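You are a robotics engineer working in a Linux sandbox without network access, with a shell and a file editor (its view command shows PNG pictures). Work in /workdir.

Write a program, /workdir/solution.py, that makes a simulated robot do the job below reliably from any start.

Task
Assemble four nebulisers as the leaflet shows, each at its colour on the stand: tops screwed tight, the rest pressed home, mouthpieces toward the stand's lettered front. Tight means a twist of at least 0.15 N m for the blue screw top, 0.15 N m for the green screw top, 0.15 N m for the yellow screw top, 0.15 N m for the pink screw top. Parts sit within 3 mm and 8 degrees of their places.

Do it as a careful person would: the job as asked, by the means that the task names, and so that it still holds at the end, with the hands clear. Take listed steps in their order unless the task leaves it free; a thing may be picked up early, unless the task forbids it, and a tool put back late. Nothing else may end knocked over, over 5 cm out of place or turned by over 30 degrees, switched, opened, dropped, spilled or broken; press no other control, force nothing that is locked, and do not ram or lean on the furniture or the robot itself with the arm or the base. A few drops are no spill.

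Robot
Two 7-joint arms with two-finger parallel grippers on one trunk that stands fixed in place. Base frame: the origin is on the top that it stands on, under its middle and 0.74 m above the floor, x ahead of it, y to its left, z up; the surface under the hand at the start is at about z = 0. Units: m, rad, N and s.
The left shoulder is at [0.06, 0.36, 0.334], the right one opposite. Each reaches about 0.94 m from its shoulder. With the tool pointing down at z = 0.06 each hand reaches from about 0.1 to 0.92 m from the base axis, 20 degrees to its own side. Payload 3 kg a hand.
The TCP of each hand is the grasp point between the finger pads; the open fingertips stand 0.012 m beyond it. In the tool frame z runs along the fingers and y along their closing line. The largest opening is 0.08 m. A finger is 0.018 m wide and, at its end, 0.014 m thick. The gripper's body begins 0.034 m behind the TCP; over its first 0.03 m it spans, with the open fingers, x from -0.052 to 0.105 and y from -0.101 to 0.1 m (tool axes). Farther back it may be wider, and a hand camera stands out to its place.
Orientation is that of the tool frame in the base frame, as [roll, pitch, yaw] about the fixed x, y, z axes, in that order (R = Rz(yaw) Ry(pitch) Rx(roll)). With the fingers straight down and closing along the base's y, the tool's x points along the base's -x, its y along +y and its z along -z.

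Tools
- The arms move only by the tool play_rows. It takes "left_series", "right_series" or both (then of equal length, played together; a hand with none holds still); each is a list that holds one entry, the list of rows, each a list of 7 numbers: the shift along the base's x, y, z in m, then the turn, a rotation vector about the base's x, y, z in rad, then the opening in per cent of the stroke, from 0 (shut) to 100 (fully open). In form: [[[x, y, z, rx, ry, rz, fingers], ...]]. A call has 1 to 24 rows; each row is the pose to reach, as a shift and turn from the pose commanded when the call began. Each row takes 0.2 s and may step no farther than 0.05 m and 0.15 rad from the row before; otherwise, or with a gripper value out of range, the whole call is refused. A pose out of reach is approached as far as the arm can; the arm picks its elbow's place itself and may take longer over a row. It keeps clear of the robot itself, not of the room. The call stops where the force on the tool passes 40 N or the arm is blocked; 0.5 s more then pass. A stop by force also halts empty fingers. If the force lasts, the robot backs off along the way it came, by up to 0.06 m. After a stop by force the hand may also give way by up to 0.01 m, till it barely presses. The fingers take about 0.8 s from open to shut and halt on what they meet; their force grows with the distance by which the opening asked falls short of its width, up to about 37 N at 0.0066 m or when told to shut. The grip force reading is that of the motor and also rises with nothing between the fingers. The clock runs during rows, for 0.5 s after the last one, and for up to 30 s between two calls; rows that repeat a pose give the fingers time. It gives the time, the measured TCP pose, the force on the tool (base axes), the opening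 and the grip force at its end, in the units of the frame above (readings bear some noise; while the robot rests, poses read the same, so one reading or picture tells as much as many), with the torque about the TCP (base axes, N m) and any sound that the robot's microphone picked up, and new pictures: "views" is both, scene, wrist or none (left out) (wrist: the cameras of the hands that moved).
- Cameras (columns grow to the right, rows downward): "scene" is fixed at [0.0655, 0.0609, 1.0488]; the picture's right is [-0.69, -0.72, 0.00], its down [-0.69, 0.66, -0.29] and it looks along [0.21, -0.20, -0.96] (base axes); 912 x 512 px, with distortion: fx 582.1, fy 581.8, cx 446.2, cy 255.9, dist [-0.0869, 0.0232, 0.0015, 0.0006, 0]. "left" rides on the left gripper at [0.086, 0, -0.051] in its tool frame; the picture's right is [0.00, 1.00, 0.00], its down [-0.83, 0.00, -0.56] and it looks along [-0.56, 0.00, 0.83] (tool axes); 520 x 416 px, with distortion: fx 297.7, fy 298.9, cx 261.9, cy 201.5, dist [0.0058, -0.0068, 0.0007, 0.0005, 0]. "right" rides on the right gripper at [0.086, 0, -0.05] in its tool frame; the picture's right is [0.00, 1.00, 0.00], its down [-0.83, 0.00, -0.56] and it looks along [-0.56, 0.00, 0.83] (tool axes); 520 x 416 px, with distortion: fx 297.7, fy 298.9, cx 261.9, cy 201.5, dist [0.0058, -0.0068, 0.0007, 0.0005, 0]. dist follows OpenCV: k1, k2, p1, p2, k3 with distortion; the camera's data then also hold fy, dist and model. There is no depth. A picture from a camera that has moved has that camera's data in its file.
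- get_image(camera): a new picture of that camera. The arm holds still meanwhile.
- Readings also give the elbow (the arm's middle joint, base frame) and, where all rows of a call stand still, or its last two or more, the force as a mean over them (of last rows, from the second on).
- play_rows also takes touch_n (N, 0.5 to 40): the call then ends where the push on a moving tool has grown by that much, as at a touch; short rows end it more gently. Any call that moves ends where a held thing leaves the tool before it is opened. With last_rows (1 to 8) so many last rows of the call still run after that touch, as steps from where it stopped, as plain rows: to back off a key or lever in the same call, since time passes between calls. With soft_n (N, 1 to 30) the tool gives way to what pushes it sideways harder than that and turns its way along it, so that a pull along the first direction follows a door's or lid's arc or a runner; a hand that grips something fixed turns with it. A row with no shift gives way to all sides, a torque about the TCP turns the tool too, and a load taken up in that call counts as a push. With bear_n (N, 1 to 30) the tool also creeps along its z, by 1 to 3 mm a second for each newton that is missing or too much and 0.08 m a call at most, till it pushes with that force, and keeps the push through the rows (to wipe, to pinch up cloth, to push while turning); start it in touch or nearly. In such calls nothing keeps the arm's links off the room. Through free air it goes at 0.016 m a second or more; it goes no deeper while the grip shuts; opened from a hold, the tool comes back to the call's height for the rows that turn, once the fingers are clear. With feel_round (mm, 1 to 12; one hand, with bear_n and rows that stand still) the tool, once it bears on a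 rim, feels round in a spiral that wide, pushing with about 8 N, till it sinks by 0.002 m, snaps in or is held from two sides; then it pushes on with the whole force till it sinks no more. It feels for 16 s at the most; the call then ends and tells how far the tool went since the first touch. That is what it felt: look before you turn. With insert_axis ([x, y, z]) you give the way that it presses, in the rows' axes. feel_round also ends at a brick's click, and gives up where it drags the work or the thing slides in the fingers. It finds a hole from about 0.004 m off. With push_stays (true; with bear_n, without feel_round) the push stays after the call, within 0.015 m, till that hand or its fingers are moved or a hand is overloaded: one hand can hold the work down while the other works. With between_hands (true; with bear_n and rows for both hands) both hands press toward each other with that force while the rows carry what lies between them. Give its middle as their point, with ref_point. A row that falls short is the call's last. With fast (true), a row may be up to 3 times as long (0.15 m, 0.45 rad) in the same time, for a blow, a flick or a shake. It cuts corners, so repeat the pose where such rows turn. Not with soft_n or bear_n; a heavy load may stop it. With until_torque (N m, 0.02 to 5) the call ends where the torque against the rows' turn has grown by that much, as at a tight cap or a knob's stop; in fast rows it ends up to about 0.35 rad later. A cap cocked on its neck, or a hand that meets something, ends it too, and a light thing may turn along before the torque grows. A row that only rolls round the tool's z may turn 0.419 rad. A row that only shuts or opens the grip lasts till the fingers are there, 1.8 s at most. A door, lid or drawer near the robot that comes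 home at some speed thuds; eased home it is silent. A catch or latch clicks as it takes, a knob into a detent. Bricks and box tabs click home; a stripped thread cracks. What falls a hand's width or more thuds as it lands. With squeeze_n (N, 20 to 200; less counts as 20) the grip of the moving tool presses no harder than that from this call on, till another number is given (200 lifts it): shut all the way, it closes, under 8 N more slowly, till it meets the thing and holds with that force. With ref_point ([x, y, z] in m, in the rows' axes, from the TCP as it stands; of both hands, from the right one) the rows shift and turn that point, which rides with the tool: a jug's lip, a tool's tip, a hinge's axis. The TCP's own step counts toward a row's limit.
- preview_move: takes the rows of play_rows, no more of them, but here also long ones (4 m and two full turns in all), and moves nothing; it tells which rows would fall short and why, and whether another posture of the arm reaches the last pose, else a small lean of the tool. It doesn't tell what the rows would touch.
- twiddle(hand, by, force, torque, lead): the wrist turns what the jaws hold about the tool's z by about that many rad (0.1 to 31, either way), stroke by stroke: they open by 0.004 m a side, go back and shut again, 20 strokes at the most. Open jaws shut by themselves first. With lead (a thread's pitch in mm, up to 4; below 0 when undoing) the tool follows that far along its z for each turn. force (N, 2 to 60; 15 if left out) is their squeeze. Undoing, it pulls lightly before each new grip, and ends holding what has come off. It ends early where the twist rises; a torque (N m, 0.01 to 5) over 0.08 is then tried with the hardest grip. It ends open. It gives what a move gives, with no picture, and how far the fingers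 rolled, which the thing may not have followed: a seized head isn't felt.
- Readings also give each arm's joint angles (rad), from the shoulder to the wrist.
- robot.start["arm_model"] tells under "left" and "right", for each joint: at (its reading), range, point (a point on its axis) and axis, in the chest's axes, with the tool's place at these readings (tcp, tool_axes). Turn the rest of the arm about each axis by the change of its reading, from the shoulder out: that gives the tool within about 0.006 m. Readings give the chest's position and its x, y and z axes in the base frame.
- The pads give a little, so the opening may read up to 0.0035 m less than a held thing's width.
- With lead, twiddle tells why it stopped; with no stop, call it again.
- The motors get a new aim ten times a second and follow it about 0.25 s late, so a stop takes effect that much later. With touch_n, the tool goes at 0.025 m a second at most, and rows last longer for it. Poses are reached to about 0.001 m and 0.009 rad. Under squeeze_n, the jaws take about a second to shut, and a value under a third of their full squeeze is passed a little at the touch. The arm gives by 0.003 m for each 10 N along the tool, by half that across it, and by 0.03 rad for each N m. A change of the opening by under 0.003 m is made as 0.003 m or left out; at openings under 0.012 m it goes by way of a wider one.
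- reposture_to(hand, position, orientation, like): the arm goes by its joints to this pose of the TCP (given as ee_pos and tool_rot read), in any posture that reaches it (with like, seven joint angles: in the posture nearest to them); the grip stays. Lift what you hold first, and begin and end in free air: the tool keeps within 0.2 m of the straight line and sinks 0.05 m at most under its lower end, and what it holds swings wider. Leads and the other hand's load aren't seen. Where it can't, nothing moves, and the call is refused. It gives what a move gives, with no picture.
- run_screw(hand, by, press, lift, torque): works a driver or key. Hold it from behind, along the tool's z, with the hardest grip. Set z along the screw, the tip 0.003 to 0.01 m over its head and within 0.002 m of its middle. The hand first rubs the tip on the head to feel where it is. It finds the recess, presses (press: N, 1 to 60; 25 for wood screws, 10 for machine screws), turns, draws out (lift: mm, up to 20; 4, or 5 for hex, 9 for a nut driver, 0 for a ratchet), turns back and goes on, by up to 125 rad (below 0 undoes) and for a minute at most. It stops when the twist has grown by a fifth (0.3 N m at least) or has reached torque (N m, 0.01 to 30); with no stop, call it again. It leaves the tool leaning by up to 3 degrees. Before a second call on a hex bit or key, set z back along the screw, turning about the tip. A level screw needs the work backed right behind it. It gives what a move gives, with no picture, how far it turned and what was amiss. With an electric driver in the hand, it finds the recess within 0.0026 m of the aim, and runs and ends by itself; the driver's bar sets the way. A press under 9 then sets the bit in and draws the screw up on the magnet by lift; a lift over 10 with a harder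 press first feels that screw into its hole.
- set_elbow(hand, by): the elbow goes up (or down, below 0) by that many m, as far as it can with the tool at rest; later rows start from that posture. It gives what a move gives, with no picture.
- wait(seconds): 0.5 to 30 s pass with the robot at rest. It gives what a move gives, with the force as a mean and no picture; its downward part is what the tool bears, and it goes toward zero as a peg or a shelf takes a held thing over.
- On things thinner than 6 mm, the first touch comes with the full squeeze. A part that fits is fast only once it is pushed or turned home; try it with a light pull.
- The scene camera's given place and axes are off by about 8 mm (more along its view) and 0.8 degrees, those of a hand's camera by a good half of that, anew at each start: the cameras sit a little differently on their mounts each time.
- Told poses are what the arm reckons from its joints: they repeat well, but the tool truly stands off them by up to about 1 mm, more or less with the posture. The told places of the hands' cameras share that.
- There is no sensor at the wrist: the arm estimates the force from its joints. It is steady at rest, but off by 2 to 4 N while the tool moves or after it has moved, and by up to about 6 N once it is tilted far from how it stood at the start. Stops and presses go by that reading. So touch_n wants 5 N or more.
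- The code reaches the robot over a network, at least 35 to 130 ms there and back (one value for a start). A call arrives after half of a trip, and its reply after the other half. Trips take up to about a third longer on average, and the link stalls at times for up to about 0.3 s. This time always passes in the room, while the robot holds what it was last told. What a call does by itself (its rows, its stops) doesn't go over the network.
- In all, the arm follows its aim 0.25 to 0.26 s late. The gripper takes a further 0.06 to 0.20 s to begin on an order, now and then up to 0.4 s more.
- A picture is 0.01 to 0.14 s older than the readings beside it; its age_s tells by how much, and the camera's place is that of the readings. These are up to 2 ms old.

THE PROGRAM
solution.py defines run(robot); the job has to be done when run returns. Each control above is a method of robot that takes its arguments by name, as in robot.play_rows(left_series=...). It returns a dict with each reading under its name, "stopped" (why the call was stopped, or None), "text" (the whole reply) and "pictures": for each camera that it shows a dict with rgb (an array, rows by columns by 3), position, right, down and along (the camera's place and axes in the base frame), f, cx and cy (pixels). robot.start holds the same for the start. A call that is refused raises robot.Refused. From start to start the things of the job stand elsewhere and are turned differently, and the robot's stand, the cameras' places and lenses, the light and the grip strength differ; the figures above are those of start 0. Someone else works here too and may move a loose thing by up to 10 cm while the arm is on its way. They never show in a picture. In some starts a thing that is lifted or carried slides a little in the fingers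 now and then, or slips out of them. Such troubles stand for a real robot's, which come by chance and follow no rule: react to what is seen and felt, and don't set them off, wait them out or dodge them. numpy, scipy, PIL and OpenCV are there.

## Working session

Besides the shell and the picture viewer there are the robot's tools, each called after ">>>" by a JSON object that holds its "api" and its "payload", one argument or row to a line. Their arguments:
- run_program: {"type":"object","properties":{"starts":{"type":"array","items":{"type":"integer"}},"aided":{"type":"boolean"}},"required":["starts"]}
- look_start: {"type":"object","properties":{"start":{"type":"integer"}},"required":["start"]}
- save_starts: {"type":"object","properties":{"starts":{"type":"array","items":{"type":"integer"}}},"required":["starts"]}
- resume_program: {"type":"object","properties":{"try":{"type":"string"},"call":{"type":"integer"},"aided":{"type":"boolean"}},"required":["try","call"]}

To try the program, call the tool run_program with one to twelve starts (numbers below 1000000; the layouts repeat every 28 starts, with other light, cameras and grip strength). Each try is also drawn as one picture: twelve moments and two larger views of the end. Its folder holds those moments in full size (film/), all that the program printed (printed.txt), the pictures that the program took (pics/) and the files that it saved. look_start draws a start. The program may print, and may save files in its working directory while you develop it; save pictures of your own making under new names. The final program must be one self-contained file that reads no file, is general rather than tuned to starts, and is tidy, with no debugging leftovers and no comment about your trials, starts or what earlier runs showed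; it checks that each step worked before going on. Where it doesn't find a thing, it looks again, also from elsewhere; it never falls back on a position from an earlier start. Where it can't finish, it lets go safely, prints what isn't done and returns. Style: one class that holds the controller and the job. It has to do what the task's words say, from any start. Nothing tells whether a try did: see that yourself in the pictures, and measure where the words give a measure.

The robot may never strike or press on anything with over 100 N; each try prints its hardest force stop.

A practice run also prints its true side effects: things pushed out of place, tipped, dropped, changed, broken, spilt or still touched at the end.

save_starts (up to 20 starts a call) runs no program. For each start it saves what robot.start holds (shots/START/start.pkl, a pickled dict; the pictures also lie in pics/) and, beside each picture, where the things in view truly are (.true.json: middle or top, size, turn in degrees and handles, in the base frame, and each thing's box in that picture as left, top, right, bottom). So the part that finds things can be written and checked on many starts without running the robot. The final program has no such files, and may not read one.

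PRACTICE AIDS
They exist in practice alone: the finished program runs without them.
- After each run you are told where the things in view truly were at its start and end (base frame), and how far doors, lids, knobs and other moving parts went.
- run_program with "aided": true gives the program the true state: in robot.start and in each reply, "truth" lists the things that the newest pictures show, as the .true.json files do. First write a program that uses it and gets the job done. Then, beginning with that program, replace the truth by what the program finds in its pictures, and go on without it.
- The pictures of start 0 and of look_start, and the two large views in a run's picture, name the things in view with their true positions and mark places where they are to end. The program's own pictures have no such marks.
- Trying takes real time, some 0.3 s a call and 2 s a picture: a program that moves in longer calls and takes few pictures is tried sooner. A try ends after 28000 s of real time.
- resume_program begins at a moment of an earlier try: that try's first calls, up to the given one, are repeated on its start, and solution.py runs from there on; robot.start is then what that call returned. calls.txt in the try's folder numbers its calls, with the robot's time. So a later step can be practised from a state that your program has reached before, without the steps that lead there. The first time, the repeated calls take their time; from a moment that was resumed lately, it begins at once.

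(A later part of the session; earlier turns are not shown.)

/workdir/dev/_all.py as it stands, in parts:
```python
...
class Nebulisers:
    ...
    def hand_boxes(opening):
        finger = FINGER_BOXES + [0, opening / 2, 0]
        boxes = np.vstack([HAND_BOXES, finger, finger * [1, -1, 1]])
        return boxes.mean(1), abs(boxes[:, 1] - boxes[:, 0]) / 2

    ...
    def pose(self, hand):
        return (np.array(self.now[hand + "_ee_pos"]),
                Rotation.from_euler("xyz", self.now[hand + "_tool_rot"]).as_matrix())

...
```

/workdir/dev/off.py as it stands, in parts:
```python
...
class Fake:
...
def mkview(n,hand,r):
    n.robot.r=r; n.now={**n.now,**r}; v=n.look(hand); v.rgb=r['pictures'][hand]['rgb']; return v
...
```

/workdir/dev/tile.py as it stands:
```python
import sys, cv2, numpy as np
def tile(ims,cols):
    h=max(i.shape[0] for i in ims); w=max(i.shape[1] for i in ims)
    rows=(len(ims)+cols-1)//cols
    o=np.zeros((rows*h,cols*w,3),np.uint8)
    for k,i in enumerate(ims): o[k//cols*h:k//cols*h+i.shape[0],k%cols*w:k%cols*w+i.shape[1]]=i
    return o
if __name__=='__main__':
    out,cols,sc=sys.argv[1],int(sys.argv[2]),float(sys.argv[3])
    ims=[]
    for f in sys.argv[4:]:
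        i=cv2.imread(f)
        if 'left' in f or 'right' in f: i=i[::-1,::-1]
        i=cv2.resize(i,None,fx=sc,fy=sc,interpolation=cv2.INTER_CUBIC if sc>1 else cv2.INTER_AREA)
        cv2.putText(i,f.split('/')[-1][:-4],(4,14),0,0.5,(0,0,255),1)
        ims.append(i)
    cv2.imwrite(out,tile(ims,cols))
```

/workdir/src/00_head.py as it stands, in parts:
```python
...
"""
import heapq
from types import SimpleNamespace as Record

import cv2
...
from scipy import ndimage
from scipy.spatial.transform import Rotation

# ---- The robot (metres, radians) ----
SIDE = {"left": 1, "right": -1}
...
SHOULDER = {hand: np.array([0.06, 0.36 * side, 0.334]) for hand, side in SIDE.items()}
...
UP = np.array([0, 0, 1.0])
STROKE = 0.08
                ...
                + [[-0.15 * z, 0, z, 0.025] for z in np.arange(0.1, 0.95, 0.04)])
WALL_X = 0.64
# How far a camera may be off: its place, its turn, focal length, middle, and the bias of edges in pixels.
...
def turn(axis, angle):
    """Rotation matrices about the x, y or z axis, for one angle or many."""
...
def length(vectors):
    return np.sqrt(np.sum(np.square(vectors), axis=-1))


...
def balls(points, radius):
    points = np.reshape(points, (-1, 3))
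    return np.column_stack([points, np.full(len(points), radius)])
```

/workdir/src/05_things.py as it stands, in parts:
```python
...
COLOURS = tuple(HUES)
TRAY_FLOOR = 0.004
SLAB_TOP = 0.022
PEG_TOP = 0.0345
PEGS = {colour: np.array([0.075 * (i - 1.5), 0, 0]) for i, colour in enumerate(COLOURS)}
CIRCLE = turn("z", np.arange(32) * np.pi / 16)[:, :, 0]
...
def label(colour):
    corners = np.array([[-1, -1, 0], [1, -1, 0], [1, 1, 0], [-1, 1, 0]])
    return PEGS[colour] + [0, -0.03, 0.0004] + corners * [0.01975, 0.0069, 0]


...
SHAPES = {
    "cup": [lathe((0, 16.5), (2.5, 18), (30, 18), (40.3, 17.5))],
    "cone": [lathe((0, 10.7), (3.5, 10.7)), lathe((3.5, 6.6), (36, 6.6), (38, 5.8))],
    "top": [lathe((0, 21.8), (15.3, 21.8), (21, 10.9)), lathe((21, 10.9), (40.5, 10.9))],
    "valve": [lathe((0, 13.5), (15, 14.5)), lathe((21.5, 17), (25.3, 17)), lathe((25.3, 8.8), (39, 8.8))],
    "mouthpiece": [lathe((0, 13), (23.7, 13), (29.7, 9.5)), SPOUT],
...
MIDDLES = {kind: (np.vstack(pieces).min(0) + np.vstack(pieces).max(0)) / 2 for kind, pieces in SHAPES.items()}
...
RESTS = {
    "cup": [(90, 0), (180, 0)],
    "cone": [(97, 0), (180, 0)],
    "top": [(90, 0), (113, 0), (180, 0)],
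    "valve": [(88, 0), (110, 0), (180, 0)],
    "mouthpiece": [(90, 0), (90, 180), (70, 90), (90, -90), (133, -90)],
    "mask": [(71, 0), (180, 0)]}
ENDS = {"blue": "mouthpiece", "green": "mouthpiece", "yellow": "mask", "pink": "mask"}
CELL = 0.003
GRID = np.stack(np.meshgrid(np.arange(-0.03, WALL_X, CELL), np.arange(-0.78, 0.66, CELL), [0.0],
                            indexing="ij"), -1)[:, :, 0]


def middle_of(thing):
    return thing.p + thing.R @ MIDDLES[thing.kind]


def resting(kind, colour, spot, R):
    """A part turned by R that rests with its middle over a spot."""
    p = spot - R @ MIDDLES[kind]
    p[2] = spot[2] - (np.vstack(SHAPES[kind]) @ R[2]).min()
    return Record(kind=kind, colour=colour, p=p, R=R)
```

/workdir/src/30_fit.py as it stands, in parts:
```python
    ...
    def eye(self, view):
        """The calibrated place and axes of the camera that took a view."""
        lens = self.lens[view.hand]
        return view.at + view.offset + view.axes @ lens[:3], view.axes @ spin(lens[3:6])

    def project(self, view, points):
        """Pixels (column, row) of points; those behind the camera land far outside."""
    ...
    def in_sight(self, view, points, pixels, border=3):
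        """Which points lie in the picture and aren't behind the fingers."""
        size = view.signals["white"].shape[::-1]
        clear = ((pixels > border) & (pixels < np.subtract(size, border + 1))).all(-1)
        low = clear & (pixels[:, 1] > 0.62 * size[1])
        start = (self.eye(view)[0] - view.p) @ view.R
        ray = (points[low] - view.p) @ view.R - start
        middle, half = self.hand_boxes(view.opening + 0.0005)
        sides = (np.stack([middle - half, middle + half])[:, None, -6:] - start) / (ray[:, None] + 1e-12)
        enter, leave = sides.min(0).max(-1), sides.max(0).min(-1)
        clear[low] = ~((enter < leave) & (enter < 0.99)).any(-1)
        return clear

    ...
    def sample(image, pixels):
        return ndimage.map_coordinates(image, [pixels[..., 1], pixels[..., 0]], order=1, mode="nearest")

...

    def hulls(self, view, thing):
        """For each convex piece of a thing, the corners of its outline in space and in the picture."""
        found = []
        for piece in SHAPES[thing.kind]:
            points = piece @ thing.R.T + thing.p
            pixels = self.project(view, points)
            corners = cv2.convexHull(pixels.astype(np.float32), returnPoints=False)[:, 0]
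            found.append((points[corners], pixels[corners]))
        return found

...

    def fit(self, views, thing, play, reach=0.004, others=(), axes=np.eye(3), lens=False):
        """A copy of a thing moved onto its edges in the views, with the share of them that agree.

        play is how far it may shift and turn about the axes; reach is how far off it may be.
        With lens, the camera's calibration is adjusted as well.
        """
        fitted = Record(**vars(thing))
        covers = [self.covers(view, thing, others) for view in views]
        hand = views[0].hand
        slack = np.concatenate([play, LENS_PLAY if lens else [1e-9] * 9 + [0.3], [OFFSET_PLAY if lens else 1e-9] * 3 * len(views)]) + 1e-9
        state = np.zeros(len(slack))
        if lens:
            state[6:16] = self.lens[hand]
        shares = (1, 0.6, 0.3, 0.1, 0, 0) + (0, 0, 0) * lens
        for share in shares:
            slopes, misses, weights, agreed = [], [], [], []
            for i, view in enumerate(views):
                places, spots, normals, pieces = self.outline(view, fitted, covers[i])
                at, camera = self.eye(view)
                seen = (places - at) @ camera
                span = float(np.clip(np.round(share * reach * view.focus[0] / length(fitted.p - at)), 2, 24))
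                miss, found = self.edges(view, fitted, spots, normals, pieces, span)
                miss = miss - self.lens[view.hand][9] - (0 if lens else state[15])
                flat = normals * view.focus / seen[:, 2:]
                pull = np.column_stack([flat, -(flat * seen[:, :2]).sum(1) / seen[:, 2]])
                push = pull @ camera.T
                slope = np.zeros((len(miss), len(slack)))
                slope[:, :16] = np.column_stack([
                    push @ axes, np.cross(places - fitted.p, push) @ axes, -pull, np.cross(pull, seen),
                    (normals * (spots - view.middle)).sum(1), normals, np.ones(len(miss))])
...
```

```bash
cd /workdir && python - <<'E'
s=open('src/05_things.py').read()
i=s.index('ENDS =')
s=s[:i]+'''ENDS = {"blue": "mouthpiece", "green": "mouthpiece", "yellow": "mask", "pink": "mask"}
# The leaflet's steps, as the kind of part and the colour of its place.
STEPS = ([(kind, colour) for kind in ("cup", "cone", "top", "valve") for colour in COLOURS]
         + [(kind, colour) for colour, kind in ENDS.items()])
# Heights above the table of a seated part's foot, and of the tip that it goes over.
SEATS = {"cup": 0.022, "cone": 0.040, "top": 0.052, "valve": 0.078, "mouthpiece": 0.104, "mask": 0.104}
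MOUTHS = {"cup": PEG_TOP, "cone": 0.063, "top": 0.078, "valve": 0.093, "mouthpiece": 0.117, "mask": 0.117}
CELL = 0.003
GRID = np.stack(np.meshgrid(np.arange(-0.03, WALL_X, CELL), np.arange(-0.78, 0.66, CELL), [0.0],
                            indexing="ij"), -1)[:, :, 0]


def lattice(*ranges):
    return np.stack(np.meshgrid(*[np.linspace(*each) for each in ranges]), -1).reshape(-1, len(ranges))


def skin(pieces):
    """Small balls spread over the surface of turned pieces."""
    points = []
    for piece in pieces:
        rings = piece.reshape(-1, len(CIRCLE), 3)[:, ::2]
        for low, high in zip(rings, rings[1:]):
            points += list(np.linspace(low, high, 2 + int(length(high - low).max() / 0.009)))
    return balls(np.unique(np.round(np.vstack(points), 4), axis=0), 0.0005)


SKINS = {kind: skin(pieces) for kind, pieces in SHAPES.items() if kind != "stand"}
SKINS["stand"] = balls(np.vstack([lattice((-0.152, 0.152, 30), (-0.04, 0.035, 8), (-0.003, -0.003, 1)),
                                  lattice((-0.1125, 0.1125, 4), (0, 0, 1), (0.004, 0.01, 2))]), 0.003)


def skin_of(thing):
    return np.column_stack([SKINS[thing.kind][:, :3] @ thing.R.T + thing.p, SKINS[thing.kind][:, 3]])


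def middle_of(thing):
    return thing.p + thing.R @ MIDDLES[thing.kind]


def tilt_of(thing):
    return np.arccos(np.clip(thing.R[2, 2], -1, 1))


def moved(thing, p, R):
    return Record(**{**vars(thing), "p": p, "R": R})


def resting(kind, colour, spot, R):
    """A part turned by R that rests with its middle over a spot."""
    p = spot - R @ MIDDLES[kind]
    p[2] = spot[2] - (np.vstack(SHAPES[kind]) @ R[2]).min()
    return Record(kind=kind, colour=colour, p=p, R=R)
'''
open('src/05_things.py','w').write(s)

s=open('src/30_fit.py').read()
a=s.index('    def hulls('); b=s.index('    def fit(')
s=s[:a]+'''    def pieces(self, thing):
        """A thing's convex pieces with their colours; the stand has its labels and what is seated."""
        if thing.kind != "stand":
            return [(thing.colour, piece) for piece in SHAPES[thing.kind]]
        found = list(zip(COLOURS, SHAPES["stand"]))
        for kind, colour in self.seated:
            if kind != "cone":
                found += [(colour, piece + PEGS[colour] + (SEATS[kind] - SLAB_TOP) * UP) for piece in SHAPES[kind]]
        return found

    def hulls(self, view, thing):
        """For each piece of a thing that shows: its colour, and its outline in space and in the picture."""
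        found = []
        for colour, piece in self.pieces(thing):
            points = piece @ thing.R.T + thing.p
            pixels = self.project(view, points)
            corners = cv2.convexHull(pixels.astype(np.float32), returnPoints=False)[:, 0]
            if len(corners) > 2 and (abs(pixels - view.middle) < view.middle).all(1).any():
                found.append((colour, points[corners], pixels[corners]))
        return found

    @staticmethod
    def beyond(pixels, hull):
        """How far pixels lie outside a convex outline; negative inside."""
        if not ((pixels > hull.min(0) - 1) & (pixels < hull.max(0) + 1)).all(1).any():
            return np.ones(len(pixels))
        side = np.roll(hull, -1, 0) - hull
        normal = side[:, ::-1] * [1, -1] / (length(side)[:, None] + 1e-9)
        return (pixels @ normal.T - (hull * normal).sum(1)).max(1)

    def covers(self, view, thing, others):
        """Outlines of the pieces of other things that may hide a thing or merge with it."""
        at = self.eye(view)[0]
        depth = np.inf if thing.kind == "stand" else length(middle_of(thing) - at)
        return [hull for other in others if other is not thing for colour, points, hull in self.hulls(view, other)
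                if colour == thing.colour or length(points.mean(0) - at) < depth]

    def outline(self, view, thing, covers=()):
        """Visible points along a thing's outline: places, pixels, outward normals and colours."""
        hulls = self.hulls(view, thing)
        found, colours = [np.zeros((0, 7))], []
        for colour, points, pixels in hulls:
            if thing.colour not in (None, colour):
                continue
            side = np.roll(pixels, -1, 0) - pixels
            ends = np.cumsum(length(side))
            along = np.arange(1, ends[-1], max(2, ends[-1] / 120))
            k = np.searchsorted(ends, along)
            share = 1 - (ends[k] - along) / length(side[k])
            places = points[k] + share[:, None] * (points[(k + 1) % len(points)] - points[k])
            spots = self.project(view, places)
            normals = side[k, ::-1] * [1, -1] / length(side[k])[:, None]
            keep = self.in_sight(view, places, spots)
            for _, _, hull in hulls:
                if hull is not pixels:
                    keep &= self.beyond(spots + 0.4 * normals, hull) > 0
            for hull in covers:
                keep &= (self.beyond(spots, hull) > 0.5) & (self.beyond(spots + 2 * normals, hull) > 0.5)
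            found.append(np.column_stack([places, spots, normals])[keep])
            colours += [colour] * keep.sum()
        found = np.vstack(found)
        return found[:, :3], found[:, 3:5], found[:, 5:], np.array(colours)

    def edges(self, view, spots, normals, colours, reach):
        """How far out along each normal an edge of the right colour lies, and whether there is one."""
        steps = np.arange(-reach - 2, reach + 2.01, 0.5)
        lines = spots[:, None] + normals[:, None] * steps[:, None]
        values = np.zeros(lines.shape[:2])
        for colour in set(colours):
            values[colours == colour] = self.sample(view.signals[colour], lines[colours == colour])
        inner, outer = values[:, :-4], values[:, 4:]
        if "white" in set(colours):
            drop = np.maximum(inner - outer, 0.6 * (outer - inner))
        else:
            drop = (inner - outer) * np.clip(1.3 - 1.3 * outer / (inner + 1), 0.1, 1) ** (reach > 2.5)
        peaks = (drop[:, 1:-1] >= drop[:, :-2]) & (drop[:, 1:-1] > drop[:, 2:])
        steps = steps[2:-2]
        liking = np.sqrt(np.maximum(drop[:, 1:-1], 0)) * peaks / (1 + (steps[1:-1] / (reach + 1)) ** 2)
        best = liking.argmax(1) + 1
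        strength = drop[np.arange(len(drop)), best]
        weight = np.maximum(0, drop - 0.6 * strength[:, None]) * (abs(steps - steps[best][:, None]) < 1.6)
        return (weight @ steps) / (weight.sum(1) + 1e-9), (liking.max(1) > 0) & (strength > 4)

'''+s[b:]
s=s.replace("places, spots, normals, pieces = self.outline","places, spots, normals, colours = self.outline").replace("self.edges(view, fitted, spots, normals, pieces, span)","self.edges(view, spots, normals, colours, span)")
open('src/30_fit.py','w').write(s)
E
cat > src/10_init.py <<'E'


class Nebulisers:
    """The controller of both arms, and the job."""

    def __init__(self, robot):
        self.robot = robot
        self.now = robot.start
        self.sounds = ""
        self.limits = {hand: np.array(robot.start["arm_model"][hand]["range"]).T for hand in SIDE}
        self.rest = {hand: np.array([-0.9, -0.35, 0, 2.5, 0, 1.0, -0.8]) for hand in SIDE}
        self.opening = {hand: STROKE for hand in SIDE}
        self.lens = {hand: np.zeros(10) for hand in SIDE}
        self.casts = {hand: [np.ones(3)] for hand in SIDE}
        self.stand = None
        self.parts = []
        self.seated = []
        self.held = None
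        self.leaflet = self.easel(np.array([EASEL_X, -0.5, 0]), np.array([EASEL_X, 0.4, 0]))
        self.clutter = np.zeros((0, 4))
        self.level = np.zeros(GRID.shape[:2], bool)

    # ---- What stands where ----

    @staticmethod
    def easel(first, second):
        """Balls over a leaflet that leans back from an edge on the table."""
        share, rise = lattice((0, 1, 2 + int(length(second - first) / 0.016)), (0, 0.32, 21)).T
        return balls(first + np.outer(share, second - first) + np.outer(rise, [0.5, 0, 0.866]), 0.006)

    def place_of(self, kind, colour, stand=None):
        """A part as it sits when it is home."""
        stand = stand or self.stand
        return Record(kind=kind, colour="white" if kind == "cone" else colour, R=stand.R,
                      p=stand.p + stand.R @ PEGS[colour] + (SEATS[kind] - SLAB_TOP) * UP)

    def things(self):
        """All that may show in a picture and has a known outline."""
        return self.parts + [self.stand] * bool(self.stand) + [self.carried()] * bool(self.held)

    def carried(self):
        """The held part in the base frame, or None."""
        if self.held:
            p, R = self.pose(self.held.hand)
            return moved(self.held, p + R @ self.held.p, R @ self.held.R)
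        return None

    def load(self, hand):
        return skin_of(self.held)[::3] if self.held and self.held.hand == hand else None

    def room(self, without=None):
        """Balls round everything that the arms must not touch."""
        things = [part for part in self.parts if part is not without]
        if self.stand:
            things += [self.stand] + [self.place_of(*step) for step in self.seated]
        return np.vstack([self.leaflet, self.clutter] + [skin_of(thing) for thing in things])
E
sed -i 's/^WALL_X = 0.64$/WALL_X = 0.64\nEASEL_X = 0.46/' src/00_head.py
cat > src/40_find.py <<'E'

    # ---- Finding things ----

    def plan(self, views, images, height):
        """Images of the views laid on a level plane; nan where a view doesn't show a cell."""
        points = (GRID + height * UP).reshape(-1, 3)
        layers = np.full((len(views), len(points)), np.nan, np.float32)
        for layer, view, image in zip(layers, views, images):
            near = np.flatnonzero(length(points - view.at) < 0.6)
            pixels = self.project(view, points[near])
            shown = self.in_sight(view, points[near], pixels)
            column, row = np.round(pixels[shown]).astype(int).T
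            layer[near[shown]] = image[row, column]
        return layers.reshape((len(views),) + GRID.shape[:2])

    def consensus(self, views, images, height):
        """The mean of the images on a level plane, played down where few views show a cell."""
        layers = self.plan(views, images, height)
        return np.nansum(layers, 0) / (np.isfinite(layers).sum(0) + 0.5)

    def hidden(self, view, things):
        """An image that is nan where the things show, and zero elsewhere."""
        image = np.zeros(view.signals["white"].shape, np.uint8)
        for thing in things:
            for _, _, hull in self.hulls(view, thing):
                cv2.fillConvexPoly(image, np.round(hull).astype(np.int32), 1)
        return np.where(cv2.dilate(image, np.ones((7, 7))), np.nan, 0)

    @staticmethod
    def peaks(score, least, most, apart):
        """The places of the highest peaks on the grid."""
        cells = np.argwhere((score == ndimage.maximum_filter(score, 3)) & (score > least))
        spots = []
        for i, j in sorted(cells, key=lambda cell: -score[tuple(cell)]):
            if len(spots) < most and all(length(GRID[i, j] - spot) > apart for spot in spots):
                spots.append(GRID[i, j])
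        return spots

    def labels(self, view):
        """Colours and places of the patches in a view that have about a label's size."""
        at, axes = self.eye(view)
        found = []
        for colour, mask in view.masks.items():
            _, _, stats, middles = cv2.connectedComponentsWithStats(mask.astype(np.uint8))
            for area, pixel in zip(stats[1:, 4], middles[1:]):
                ray = axes @ np.append((pixel - view.middle) / view.focus, 1)
                depth = (SLAB_TOP - at[2]) / ray[2]
                if depth > 0 and 0.00015 < area * depth ** 2 / view.focus.prod() / -ray[2] < 0.0008:
                    found.append((colour, at + depth * ray))
        return found

    def find_stand(self, views):
        """The stand as pairs of its labels suggest it and all its edges confirm it, or None."""
        guesses = []
        for view in views:
            for (one, here), (other, there) in combinations(self.labels(view), 2):
                apart = (PEGS[other] - PEGS[one])[0]
                if one != other and abs(length(there - here) - abs(apart)) < 0.012:
                    along = (there - here) / apart
                    R = turn("z", np.arctan2(along[1], along[0]))
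                    p = (here + there - R @ (label(one) + label(other)).mean(0)) / 2
                    guess = Record(kind="stand", colour=None, p=p, R=R)
                    guesses.append(self.fit([view], guess, [0.01, 0.01, 0.01, 0, 0, 0.1], 0.006))
        best = max(guesses, key=lambda guess: guess.score ** 3 * guess.seen, default=None)
        return moved(best, np.append(best.p[:2], SLAB_TOP), best.R) if best and best.score > 0.55 else None

    def find_leaflet(self, views):
        """Find the leaflet's lower edge by its cream paper."""
        cream = [(view.tint * np.exp(-0.66j)).real > 0.035 for view in views]
        layers = self.plan(views, cream, 0)
        paper = np.nansum(layers, 0) > 0.75 * np.isfinite(layers).sum(0)
        paper = ndimage.binary_opening(ndimage.binary_closing(paper, iterations=2), np.ones((3, 15)))
        regions, count = ndimage.label(paper)
        edges = []
        for region in range(1, count + 1):
            cells = regions == region
            front = GRID[cells.argmax(0), np.arange(cells.shape[1])][cells.any(0)]
            if len(front) * CELL > 0.25:
                edges.append(front)
        for front in sorted(edges, key=len)[-1:]:
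            slope, x = theilslopes(front[:, 0], front[:, 1])[:2]
            y = front[abs(front[:, 0] - x - slope * front[:, 1]) < 0.01, 1]
            if len(y) * CELL > 0.25 and abs(slope) < 0.3:
                self.leaflet = self.easel(*[np.array([x + slope * end - 0.003, end, 0])
                                            for end in (y.min() - 0.02, y.max() + 0.02)])

    def open_cells(self):
        """The cells of the grid that neither the robot nor the leaflet takes up."""
        free = length(GRID) > 0.07
        for shoulder in SHOULDER.values():
            free &= length(GRID[..., :2] - shoulder[:2]) > 0.09
        low, high = self.leaflet[:, :2].min(0), self.leaflet[:, :2].max(0)
        return free & ~((GRID[..., :2] > low + 0.01) & (GRID[..., :2] < high)).all(-1)

    def find_clutter(self, views):
        """Find the trays' rims, coloured things that are no parts, and level places."""
        free = self.open_cells()
        known = [self.hidden(view, self.things()) for view in views]
        slopes = [abs(self.slope(view)) / (view.signals["white"] + 40) for view in views]
        rough = self.consensus(views, [np.minimum(1, slope / 0.5) + gone for slope, gone in zip(slopes, known)], 0.01)
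        rims = np.zeros(rough.shape, np.uint8)
        lines = cv2.HoughLinesP(((rough > 0.5) & free).astype(np.uint8), 1, np.pi / 360, 30, None, 40, 6)
        for line in [] if lines is None else lines[:, 0].tolist():
            cv2.line(rims, line[:2], line[2:], 1)
        found = [balls(GRID[rims > 0] + 0.011 * UP, 0.001)[::2]]
        tinted = [(abs(view.tint) > 0.22) + gone for view, gone in zip(views, known)]
        heap = free
        for height in (0.01, 0.03, 0.05):
            heap = ndimage.binary_opening(heap & (self.consensus(views, tinted, height) > 0.6), np.ones((7, 7)))
            found.append(balls(GRID[::4, ::4][heap[::4, ::4]] + height * UP, 0.012))
        self.clutter = np.vstack(found)
        plain = [(slope < 0.2) & (abs(view.tint) < 0.09) for view, slope in zip(views, slopes)]
        plain = ndimage.binary_closing(self.consensus(views, plain, 0.002) > 0.62) & (rims == 0) & free
        self.level = ndimage.distance_transform_edt(plain) * CELL > 0.028

    @staticmethod
    def slope(view):
        return cv2.Sobel(view.signals["white"], -1, 1, 0) + 1j * cv2.Sobel(view.signals["white"], -1, 0, 1)

    def rings(self, view, radius, height):
        """How much each pixel of a view from above looks like the middle of a colourless ring."""
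        slope = self.slope(view)
        grain = slope ** 2 / (abs(slope) ** 2 + 400) * (abs(view.tint) < 0.15)
        radius *= view.focus[0] / (view.at[2] - height)
        steps = np.arange(-int(radius) - 2, int(radius) + 3)
        spokes = steps + 1j * steps[:, None]
        ring = np.exp(-(abs(spokes) - radius) ** 2)
        ring = ring / ring.sum() * np.exp(2j * np.angle(spokes))
        return cv2.dilate(cv2.filter2D(grain.real, -1, ring.real) + cv2.filter2D(grain.imag, -1, ring.imag), None)

    def candidates(self, views, colour, fallen):
        """The places where parts of a colour may stand, or lie if fallen."""
        known = [self.hidden(view, self.things()) for view in views]
        free = self.open_cells()
        if colour != "white":
            images = [ndimage.binary_fill_holes(view.masks[colour]) + gone for view, gone in zip(views, known)]
            score = ndimage.gaussian_filter(self.consensus(views, images, 0.016), 2)
            return self.peaks(score * free, 0.4, 8, 0.025)
        if fallen:
            images = [np.minimum(0.25, cv2.morphologyEx(np.log(view.signals["white"] + 20), cv2.MORPH_TOPHAT,
                                                        np.ones((21, 21)))) * (abs(view.tint) < 0.15) + gone
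                      for view, gone in zip(views, known)]
            score = ndimage.grey_opening(self.consensus(views, images, 0.009), 3)
            return self.peaks(ndimage.gaussian_filter(score, 1.5) * free, 0.03, 16, 0.025)
        score = sum(self.consensus(views, [self.rings(view, radius, height) + gone
                                           for view, gone in zip(views, known)], height)
                    for radius, height in ((0.0063, 0.038), (0.0107, 0.004)))
        return self.peaks(score * free, 0.5, 10, 0.015)

    def ground(self, spot):
        """The spot on the stand's slab, or else between the table's top and a tray's floor."""
        x, y, _ = (spot - self.stand.p) @ self.stand.R
        return np.append(spot[:2], SLAB_TOP if abs(x) < 0.155 and abs(y) < 0.04 else TRAY_FLOOR / 2)

    def guesses(self, views, kind, colour, spot, fallen):
        """The best fit of a part at a spot, upright or in its other ways of resting."""
        spot = self.ground(spot)
        views = [view for view in views if self.in_sight(view, spot[None], self.project(view, spot[None]), 8)[0]]
        views = sorted(views, key=lambda view: length(view.at - spot))[:5]
        if len(views) < 2:
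            return []
        fits = []
        for tilt, roll in np.radians(RESTS[kind]) if fallen else [(0, 0)]:
            turning = kind == "mouthpiece" or np.sin(tilt) > 0.1
            for yaw in np.arange(10 if turning else 1) * np.pi / 5:
                guess = resting(kind, colour, spot, turn("z", yaw) @ turn("y", tilt) @ turn("z", roll))
                fits.append(self.fit(views[:3], guess, [0.01, 0.01, 0.002, 0, 0, 0.5 * turning], 0.008, rounds=4))
        play = [0.005, 0.005, 0.003, 0.2 * fallen, 0.2 * fallen, 0.2 * (fallen or kind == "mouthpiece")]
        return [self.fit(views, guess, play, 0.004, self.things())
                for guess in sorted(fits, key=lambda guess: -guess.score)[:2]]

    def missing(self):
        """Kinds and colours of the parts that are neither seated, held nor found."""
        wanted = [(kind, "white" if kind == "cone" else colour) for kind, colour in STEPS
                  if (kind, colour) not in self.seated]
        for thing in self.things():
            if (thing.kind, thing.colour) in wanted:
                wanted.remove((thing.kind, thing.colour))
        return wanted

    def find_parts(self, views):
        """Find the loose parts anew: those that stand, then those that have fallen over."""
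        self.parts = []
        for colours in (COLOURS, ["white"]):
            for fallen, least in ((False, 0.6), (True, 0.5)):
                fits = []
                for colour in colours:
                    kinds = sorted({kind for kind, own in self.missing() if own == colour})
                    for spot in self.candidates(views, colour, fallen) if kinds else []:
                        for kind in kinds:
                            fits += self.guesses(views, kind, colour, spot, fallen)
                            fits += self.guesses(views, kind, colour, spot, False) if fallen else []
                for fit in sorted(fits, key=lambda fit: -fit.score):
                    if (fit.score > least and (fit.kind, fit.colour) in self.missing()
                            and all(length(middle_of(fit) - middle_of(part)) > 0.02 for part in self.parts)):
                        self.parts.append(fit)
E
python - <<'E'
s=open('/workdir/src/00_head.py').read()
s=s.replace("import heapq\n","import heapq\nfrom itertools import combinations\n").replace("import Rotation\n","import Rotation\nfrom scipy.stats import theilslopes\n")
open('/workdir/src/00_head.py','w').write(s)
s=open('/workdir/src/30_fit.py').read()
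s=s.replace("axes=np.eye(3), lens=False):","axes=np.eye(3), rounds=6, lens=False):").replace('''        shares = (1, 0.6, 0.3, 0.1, 0, 0) + (0, 0, 0) * lens
        for share in shares:''','''        for share in np.clip(np.linspace(1, -0.4, rounds), 0, 1) ** 1.5:''')
open('/workdir/src/30_fit.py','w').write(s)
E
cat > dev/v7.py <<'E'
exec(open('/workdir/dev/off.py').read())
KIND={'cup':'cup','cone':'cone','top':'top','chamber':'valve','mouthpiece':'mouthpiece','mask':'mask'}
o=[]
for S in (0,1,7,10,20,21):
    log,truth=pickle.load(open(f'runs/018_start{S}/log.pkl','rb'))
    n=Nebulisers(Fake(S)); t0=time.time()
    A=[(tag,mkview(n,h,r)) for tag,h,r in log]; V=[v for tag,v in A if tag=='survey']
    n.stand=n.find_stand(V); n.find_leaflet(V); t1=time.time()
    for h in SIDE:
        vs=[v for tag,v in A if v.hand==h]
        for reach in (0.014,0.002): n.stand=n.fit(vs,n.stand,[0.01,0.01,0.0003,0,0,0.05],reach,rounds=8,lens=True)
    n.find_parts(V); t2=time.time(); n.find_clutter(V); t3=time.time()
    errs=[]
    for t in truth.values():
        k=KIND.get(t['name'].split()[-1])
        if k: errs.append(min([length(middle_of(p)-t['centre']) for p in n.parts if p.kind==k]+[1]))
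    print(S,'stand %.2f'%n.stand.score,'missing',n.missing(),'maxerr %.1f'%(max(errs)*1000),'times %.1f %.1f %.1f'%(t1-t0,t2-t1,t3-t2),'clutter',len(n.clutter))
    print('  ',' '.join('%s%s:%.2f%s'%(p.colour[0],p.kind[:3],p.score,'(%d)'%np.degrees(tilt_of(p)) if tilt_of(p)>0.05 else '') for p in n.parts))
    im=np.dstack([n.consensus(V,[v.rgb[...,c] for v in V],0.01) for c in (2,1,0)]); im[n.level]+=[0,40,0]
    im=cv2.resize(np.clip(im,0,255).astype(np.uint8),None,fx=2,fy=2)
    for b in n.room():
        cv2.circle(im,(int((b[1]+0.78)/CELL*2+1),int((b[0]+0.03)/CELL*2+1)),0,(0,0,255) if b[2]<0.015 else (255,0,255))
    o.append(im[::-1,::-1])
cv2.imwrite('dev/a.png',tile(o,2))
E
python dev/v7.py
```

```text
0 stand 0.99 missing [] maxerr 5.7 times 1.5 4.6 0.7 clutter 2146
   ymas:0.96 gtop:0.92 pcup:0.91 gcup:0.91 ptop:0.84 pmas:0.82 yval:0.80 pval:0.78 bval:0.77 gval:0.75 ycup:0.73 bcup:0.73 ytop:0.69 bmou:0.69 btop:0.66 gmou:0.62 wcon:0.78 wcon:0.76 wcon:0.66 wcon:0.65
1 stand 0.99 missing [('mouthpiece', 'blue'), ('mouthpiece', 'green')] maxerr 1000.0 times 1.4 6.8 0.7 clutter 2400
   pmas:0.97 ycup:0.96 pcup:0.95 gcup:0.93 ymas:0.92 bcup:0.92 btop:0.82 gval:0.81 pval:0.80 gtop:0.80 yval:0.79 ytop:0.78 ptop:0.75 bval:0.71 wcon:0.81 wcon:0.81 wcon:0.70 wcon:0.69
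7 stand 0.99 missing [('mouthpiece', 'green')] maxerr 523.8 times 1.4 6.9 0.6 clutter 2611
   bcup:0.93 pmas:0.91 gcup:0.91 pcup:0.87 ycup:0.87 yval:0.84 gval:0.82 pval:0.82 btop:0.79 ymas:0.79 ptop:0.78 ytop:0.76 gtop:0.73 bval:0.69 bmou:0.50 wcon:0.84 wcon:0.76 wcon:0.75 wcon:0.74
10 stand 0.99 missing [('mouthpiece', 'green')] maxerr 484.9 times 1.3 5.6 0.6 clutter 2789
   pmas:0.97 pcup:0.94 ycup:0.91 gcup:0.89 bcup:0.86 ptop:0.86 ymas:0.85 gval:0.80 ytop:0.80 gtop:0.79 bmou:0.78 yval:0.77 pval:0.77 btop:0.77 bval:0.73 wcon:0.82 wcon:0.79 wcon:0.74 wcon:0.74
20 stand 0.99 missing [] maxerr 3.9 times 1.4 5.0 0.7 clutter 2512
   ymas:0.94 gcup:0.86 pcup:0.86 ycup:0.84 bcup:0.84 pmas:0.82 ytop:0.76 yval:0.76 pval:0.75 ptop:0.75 bval:0.73 gtop:0.72 gmou:0.72 btop:0.70 gval:0.67 bmou:0.66 wcon:0.81 wcon:0.75 wcon:0.69 wcon:0.68
21 stand 1.00 missing [] maxerr 5.5 times 1.4 5.0 0.6 clutter 2715
   pmas:0.96 ycup:0.95 ymas:0.94 bcup:0.90 btop:0.83 pcup:0.82 ytop:0.80 bval:0.79 gcup:0.79 ptop:0.78 gmou:0.77 pval:0.74 gval:0.74 yval:0.74 gtop:0.71 bmou:0.65 wcon:0.83 wcon:0.80 wcon:0.76 wcon:0.75
```

View /workdir/dev/a.png

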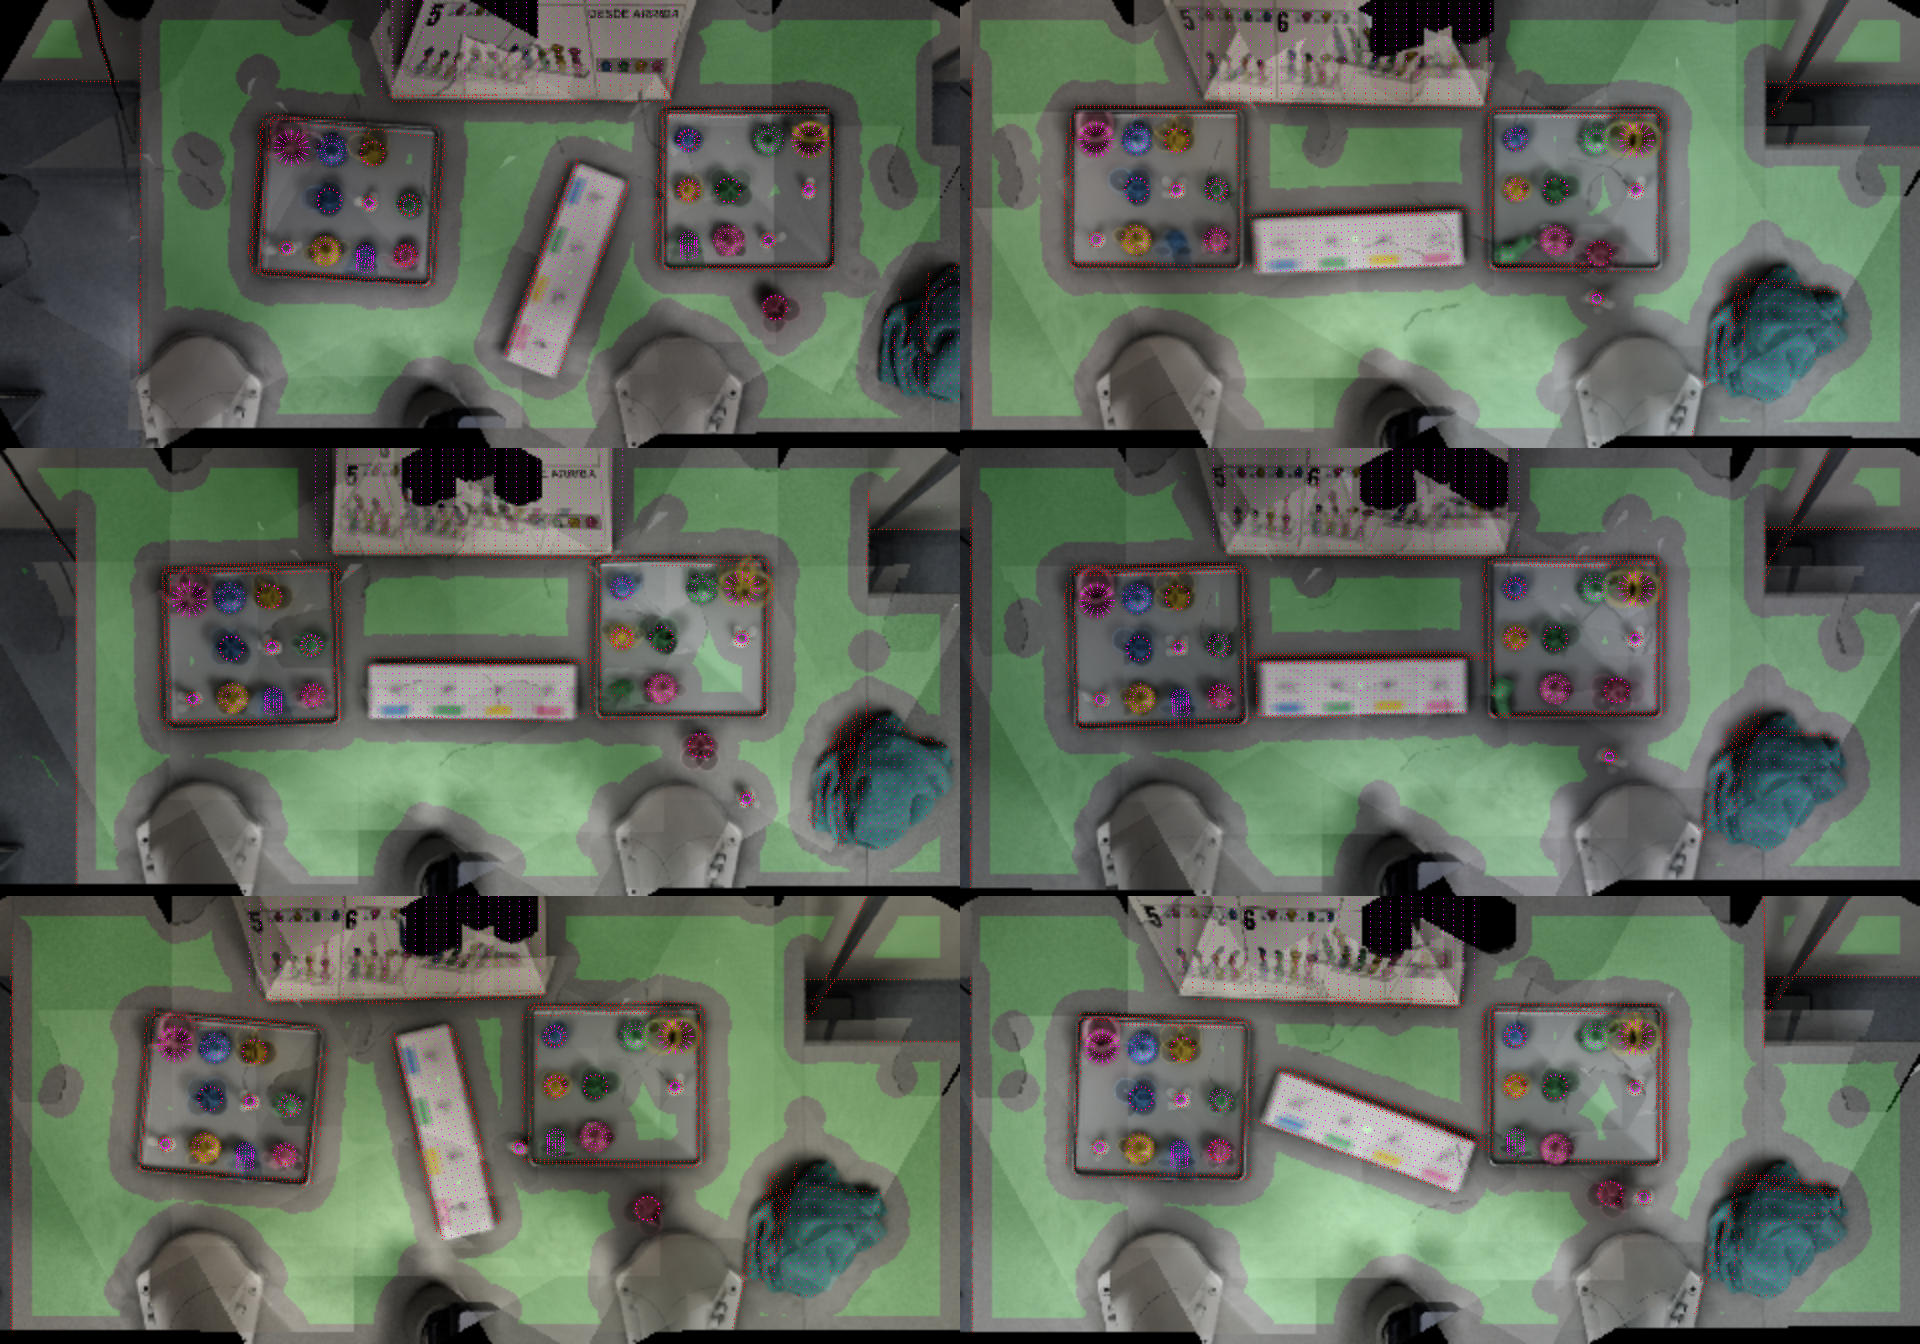

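```bash
cd /workdir && python - <<'E'
s=open('/workdir/src/05_things.py').read()
a=s.index('def resting(')
s=s[:a]+'''def resting(kind, colour, spot, R):
    """A part turned by R that rests with its lower portion round a spot."""
    points = SKINS[kind][:, :3] @ R.T
    lowest = points[:, 2].min()
    low = points[points[:, 2] < lowest + 0.022]
    return Record(kind=kind, colour=colour, p=spot - np.append(low[:, :2].mean(0), lowest), R=R)
'''
open('/workdir/src/05_things.py','w').write(s)
s=open('/workdir/src/30_fit.py').read()
s=s.replace('''        middle, half = self.hand_boxes(view.opening + 0.0005)
''','''        middle, half = self.hand_boxes(view.opening + 0.0045)
        half = half + 0.002
''')
open('/workdir/src/30_fit.py','w').write(s)
E
cat > dev/v8.py <<'E'
exec(open('/workdir/dev/off.py').read())
o=[]
for S in (0,1,7,10,20,21):
    log,truth=pickle.load(open(f'runs/018_start{S}/log.pkl','rb'))
    n=Nebulisers(Fake(S)); n.lens=pickle.load(open(f'dev/lens{S}.pkl','rb'))
    V=[mkview(n,h,r) for tag,h,r in log if tag=='survey']
    n.stand=n.find_stand(V); n.find_leaflet(V)
    for t in truth.values():
        if 'mouth' not in t['name']: continue
        col=t['name'].split()[0]; c=np.array(t['centre'])
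        sp=min(n.candidates(V,col,False),key=lambda s:length(s-c))
        r=[]
        for fallen in (False,True):
            g=n.guesses(V,'mouthpiece',col,sp,fallen)
            r+=['%.2f(%d,%.0f)'%(f.score,np.degrees(tilt_of(f)),length(middle_of(f)-c)*1000) for f in g]
        oth=['%.2f'%n.guesses(V,k,col,sp,False)[0].score for k in ('cup','top','valve')]
        print(S,col,t['tilt'],(sp-c)[:2]*1000,r,oth)
E
python dev/v8.py
```

```text
0 blue 0 [5. 0.] ['0.70(0,2)', '0.70(0,2)', '0.36(79,3)', '0.20(90,16)'] ['0.16', '0.06', '0.19']
0 green 0 [6. 0.] ['0.76(0,2)', '0.72(0,2)', '0.27(86,6)', '0.19(72,16)'] ['0.14', '0.04', '0.28']
1 blue 0 [ 6. -2.] ['0.76(0,1)', '0.76(0,2)', '0.32(86,8)', '0.21(131,13)'] ['0.11', '0.08', '0.30']
1 green 89 [-7.  9.] ['0.31(0,20)', '0.26(0,21)', '0.82(90,0)', '0.43(90,10)'] ['0.16', '0.08', '0.29']
7 blue 0 [8. 0.] ['0.77(0,2)', '0.76(0,2)', '0.29(88,7)', '0.18(93,18)'] ['0.04', '0.06', '0.28']
7 green 0 [6. 2.] ['0.73(0,2)', '0.73(0,2)', '0.28(89,8)', '0.24(136,13)'] ['0.19', '0.09', '0.25']
10 blue 0 [ 5. -1.] ['0.78(0,2)', '0.79(0,2)', '0.32(85,6)', '0.19(69,12)'] ['0.14', '0.08', '0.29']
10 green 89 [11.  4.] ['0.23(0,20)', '0.24(0,19)', '0.56(87,9)', '0.81(87,2)'] ['0.16', '0.16', '0.34']
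20 blue 0 [ 5. -4.] ['0.72(0,3)', '0.66(0,3)', '0.27(84,7)', '0.17(89,8)'] ['0.13', '0.04', '0.31']
20 green 0 [3. 1.] ['0.72(0,3)', '0.66(0,2)', '0.20(67,12)', '0.18(92,14)'] ['0.17', '0.17', '0.34']
21 blue 0 [ 5. -3.] ['0.83(0,2)', '0.83(0,2)', '0.37(82,8)', '0.20(71,15)'] ['0.15', '0.07', '0.31']
21 green 0 [ 6. -2.] ['0.65(0,3)', '0.67(0,3)', '0.35(78,3)', '0.21(92,9)'] ['0.14', '0.06', '0.27']
```

```bash
cd /workdir && grep -n "bear_n\|twiddle" dev/e*.py | cut -c1-260 | tail -14; python - <<'E'
import pickle,numpy as np
for d in ('010','012','015'):
    try: L=pickle.load(open(f'/workdir/runs/{d}_start1/log.pkl','rb'))
    except Exception as e: print(e); continue
    k=0
    for i,(t,r) in enumerate(L):
        if 'fingers rolled' in r and k<3:
            k+=1; h='left'
            print(d,t,'rolled',r['fingers rolled'],'strokes',r.get('strokes'),r['stopped'],'q7 before',L[i-1][1].get(h+'_joint angles',[0])[-1],'after',r[h+'_joint angles'][-1],'z',L[i-1][1].get(h+'_ee_pos',[0])[-1],r[h+'_ee_pos'][2],r[h+'_grip_width'])
E
grep -i "twid\|rolled" runs/01[0-5]_start1/printed.txt | cut -c1-250 | head -12
```

```text
dev/e11.py:10:    b.shift(h,hold=14,bear_n=29,soft_n=4,tag='press',views='wrist')
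dev/e5.py:7:            r=b.shift(h,w=(0,0,-1.0),n=5,bear_n=6,until_torque=0.3,tag='turn')
dev/e6.py:4:    b.shift(h,hold=8,bear_n=28)
dev/e6.py:6:        r=b.shift(h,w=(0,0,-0.25),n=3,tag='turn',hold=0,bear_n=28 if k<7 else 5,push_stays=True)
dev/e9.py:12:        r=robot.twiddle(hand=h,by=8.0 if tq==0.05 else 2.0,force=20,torque=tq,lead=4); b.note('tw',r,False); b.brief(h,'tw %.2f'%tq,r); rel(b,h)
[Errno 2] No such file or directory: '/workdir/runs/010_start1/log.pkl'
runs/013_start1/printed.txt:## tw | time: 165.9 | left_ee_pos: [0.4875, 0.4621, 0.2648] | left_tool_rot: [-3.141, 0.0, 3.14] | left_contact_force: [-0.7, -1.2, -0.9] | left_mean force: [-0.74, -1.19, -0.94] | left_torque: [0.04, -0.14, 0.08] | left_g
runs/013_start1/printed.txt:## tw | time: 179.3 | left_ee_pos: [0.4875, 0.4621, 0.2648] | left_tool_rot: [-3.141, 0.0, 3.14] | left_contact_force: [-0.8, -1.2, -0.9] | left_mean force: [-0.82, -1.18, -0.94] | left_torque: [0.05, -0.15, 0.07] | left_g
runs/014_start1/printed.txt:  tw 0.05 t 176.2 [277.7  97.9  61.9] F [-0.4, -0.1, -0.6] T [0.08, -0.18, 0.09] w 0.0673 0.0 {'stopped': 'the twist at the wrist rose to the torque asked for', 'fingers rolled': 6.039, 'strokes': 7}
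runs/014_start1/printed.txt:  tw 0.10 t 189.9 [277.6  98.   61.6] F [-0.3, -0.3, -0.1] T [0.02, -0.04, -0.2] w 0.0673 0.0 {'stopped': 'the twist at the wrist rose to the torque asked for', 'fingers rolled': 0.035, 'strokes': 2}
runs/014_start1/printed.txt:  tw 0.15 t 204.0 [277.3  97.9  61.4] F [-1.3, 0.0, -1.2] T [0.02, -0.2, -0.03] w 0.0671 0.1 {'stopped': 'the twist at the wrist rose to the torque asked for', 'fingers rolled': 0.035, 'strokes': 2}
runs/014_start1/printed.txt:  tw 0.20 t 217.5 [277.4  97.9  61.1] F [0.3, -0.2, 0.1] T [-0.04, -0.12, -0.05] w 0.0669 0.0 {'stopped': 'the twist at the wrist rose to the torque asked for', 'fingers rolled': 0.035, 'strokes': 2}
runs/014_start1/printed.txt:  tw 0.25 t 231.4 [277.4  98.   60.7] F [-0.3, -0.1, 0.8] T [-0.01, -0.11, -0.13] w 0.0671 0.1 {'stopped': 'the twist at the wrist rose to the torque asked for', 'fingers rolled': 0.035, 'strokes': 2}
runs/014_start1/printed.txt:  tw 0.30 t 244.9 [277.5  98.4  60.4] F [1.5, 0.2, 0.5] T [-0.02, 0.0, -0.01] w 0.065 0.0 {'stopped': 'the twist at the wrist rose to the torque asked for', 'fingers rolled': 0.035, 'strokes': 2}
runs/014_start1/printed.txt:  tw 0.40 t 258.1 [277.5  98.2  60.2] F [-0.2, 0.1, -0.7] T [-0.01, 0.01, -0.03] w 0.065 0.0 {'stopped': 'the twist at the wrist rose to the torque asked for', 'fingers rolled': 0.035, 'strokes': 2}
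runs/014_start1/printed.txt:  tw 0.50 t 271.4 [278.   98.5  59.9] F [-1.1, -0.7, -0.4] T [0.13, -0.1, -0.22] w 0.065 0.0 {'stopped': 'the twist at the wrist rose to the torque asked for', 'fingers rolled': 0.035, 'strokes': 2}
runs/014_start1/printed.txt:  tw 0.70 t 282.1 [277.8  97.1  59.3] F [1.6, -0.3, -1.1] T [0.14, 0.24, -0.13] w 0.0652 0.1 {'fingers rolled': 2.007, 'strokes': 2}
runs/014_start1/printed.txt:  tw 1.00 t 307.3 [277.4  98.5  59.9] F [0.5, 0.2, -0.1] T [-0.06, 0.03, -0.11] w 0.0671 0.1 {'fingers rolled': 2.007, 'strokes': 2}
```

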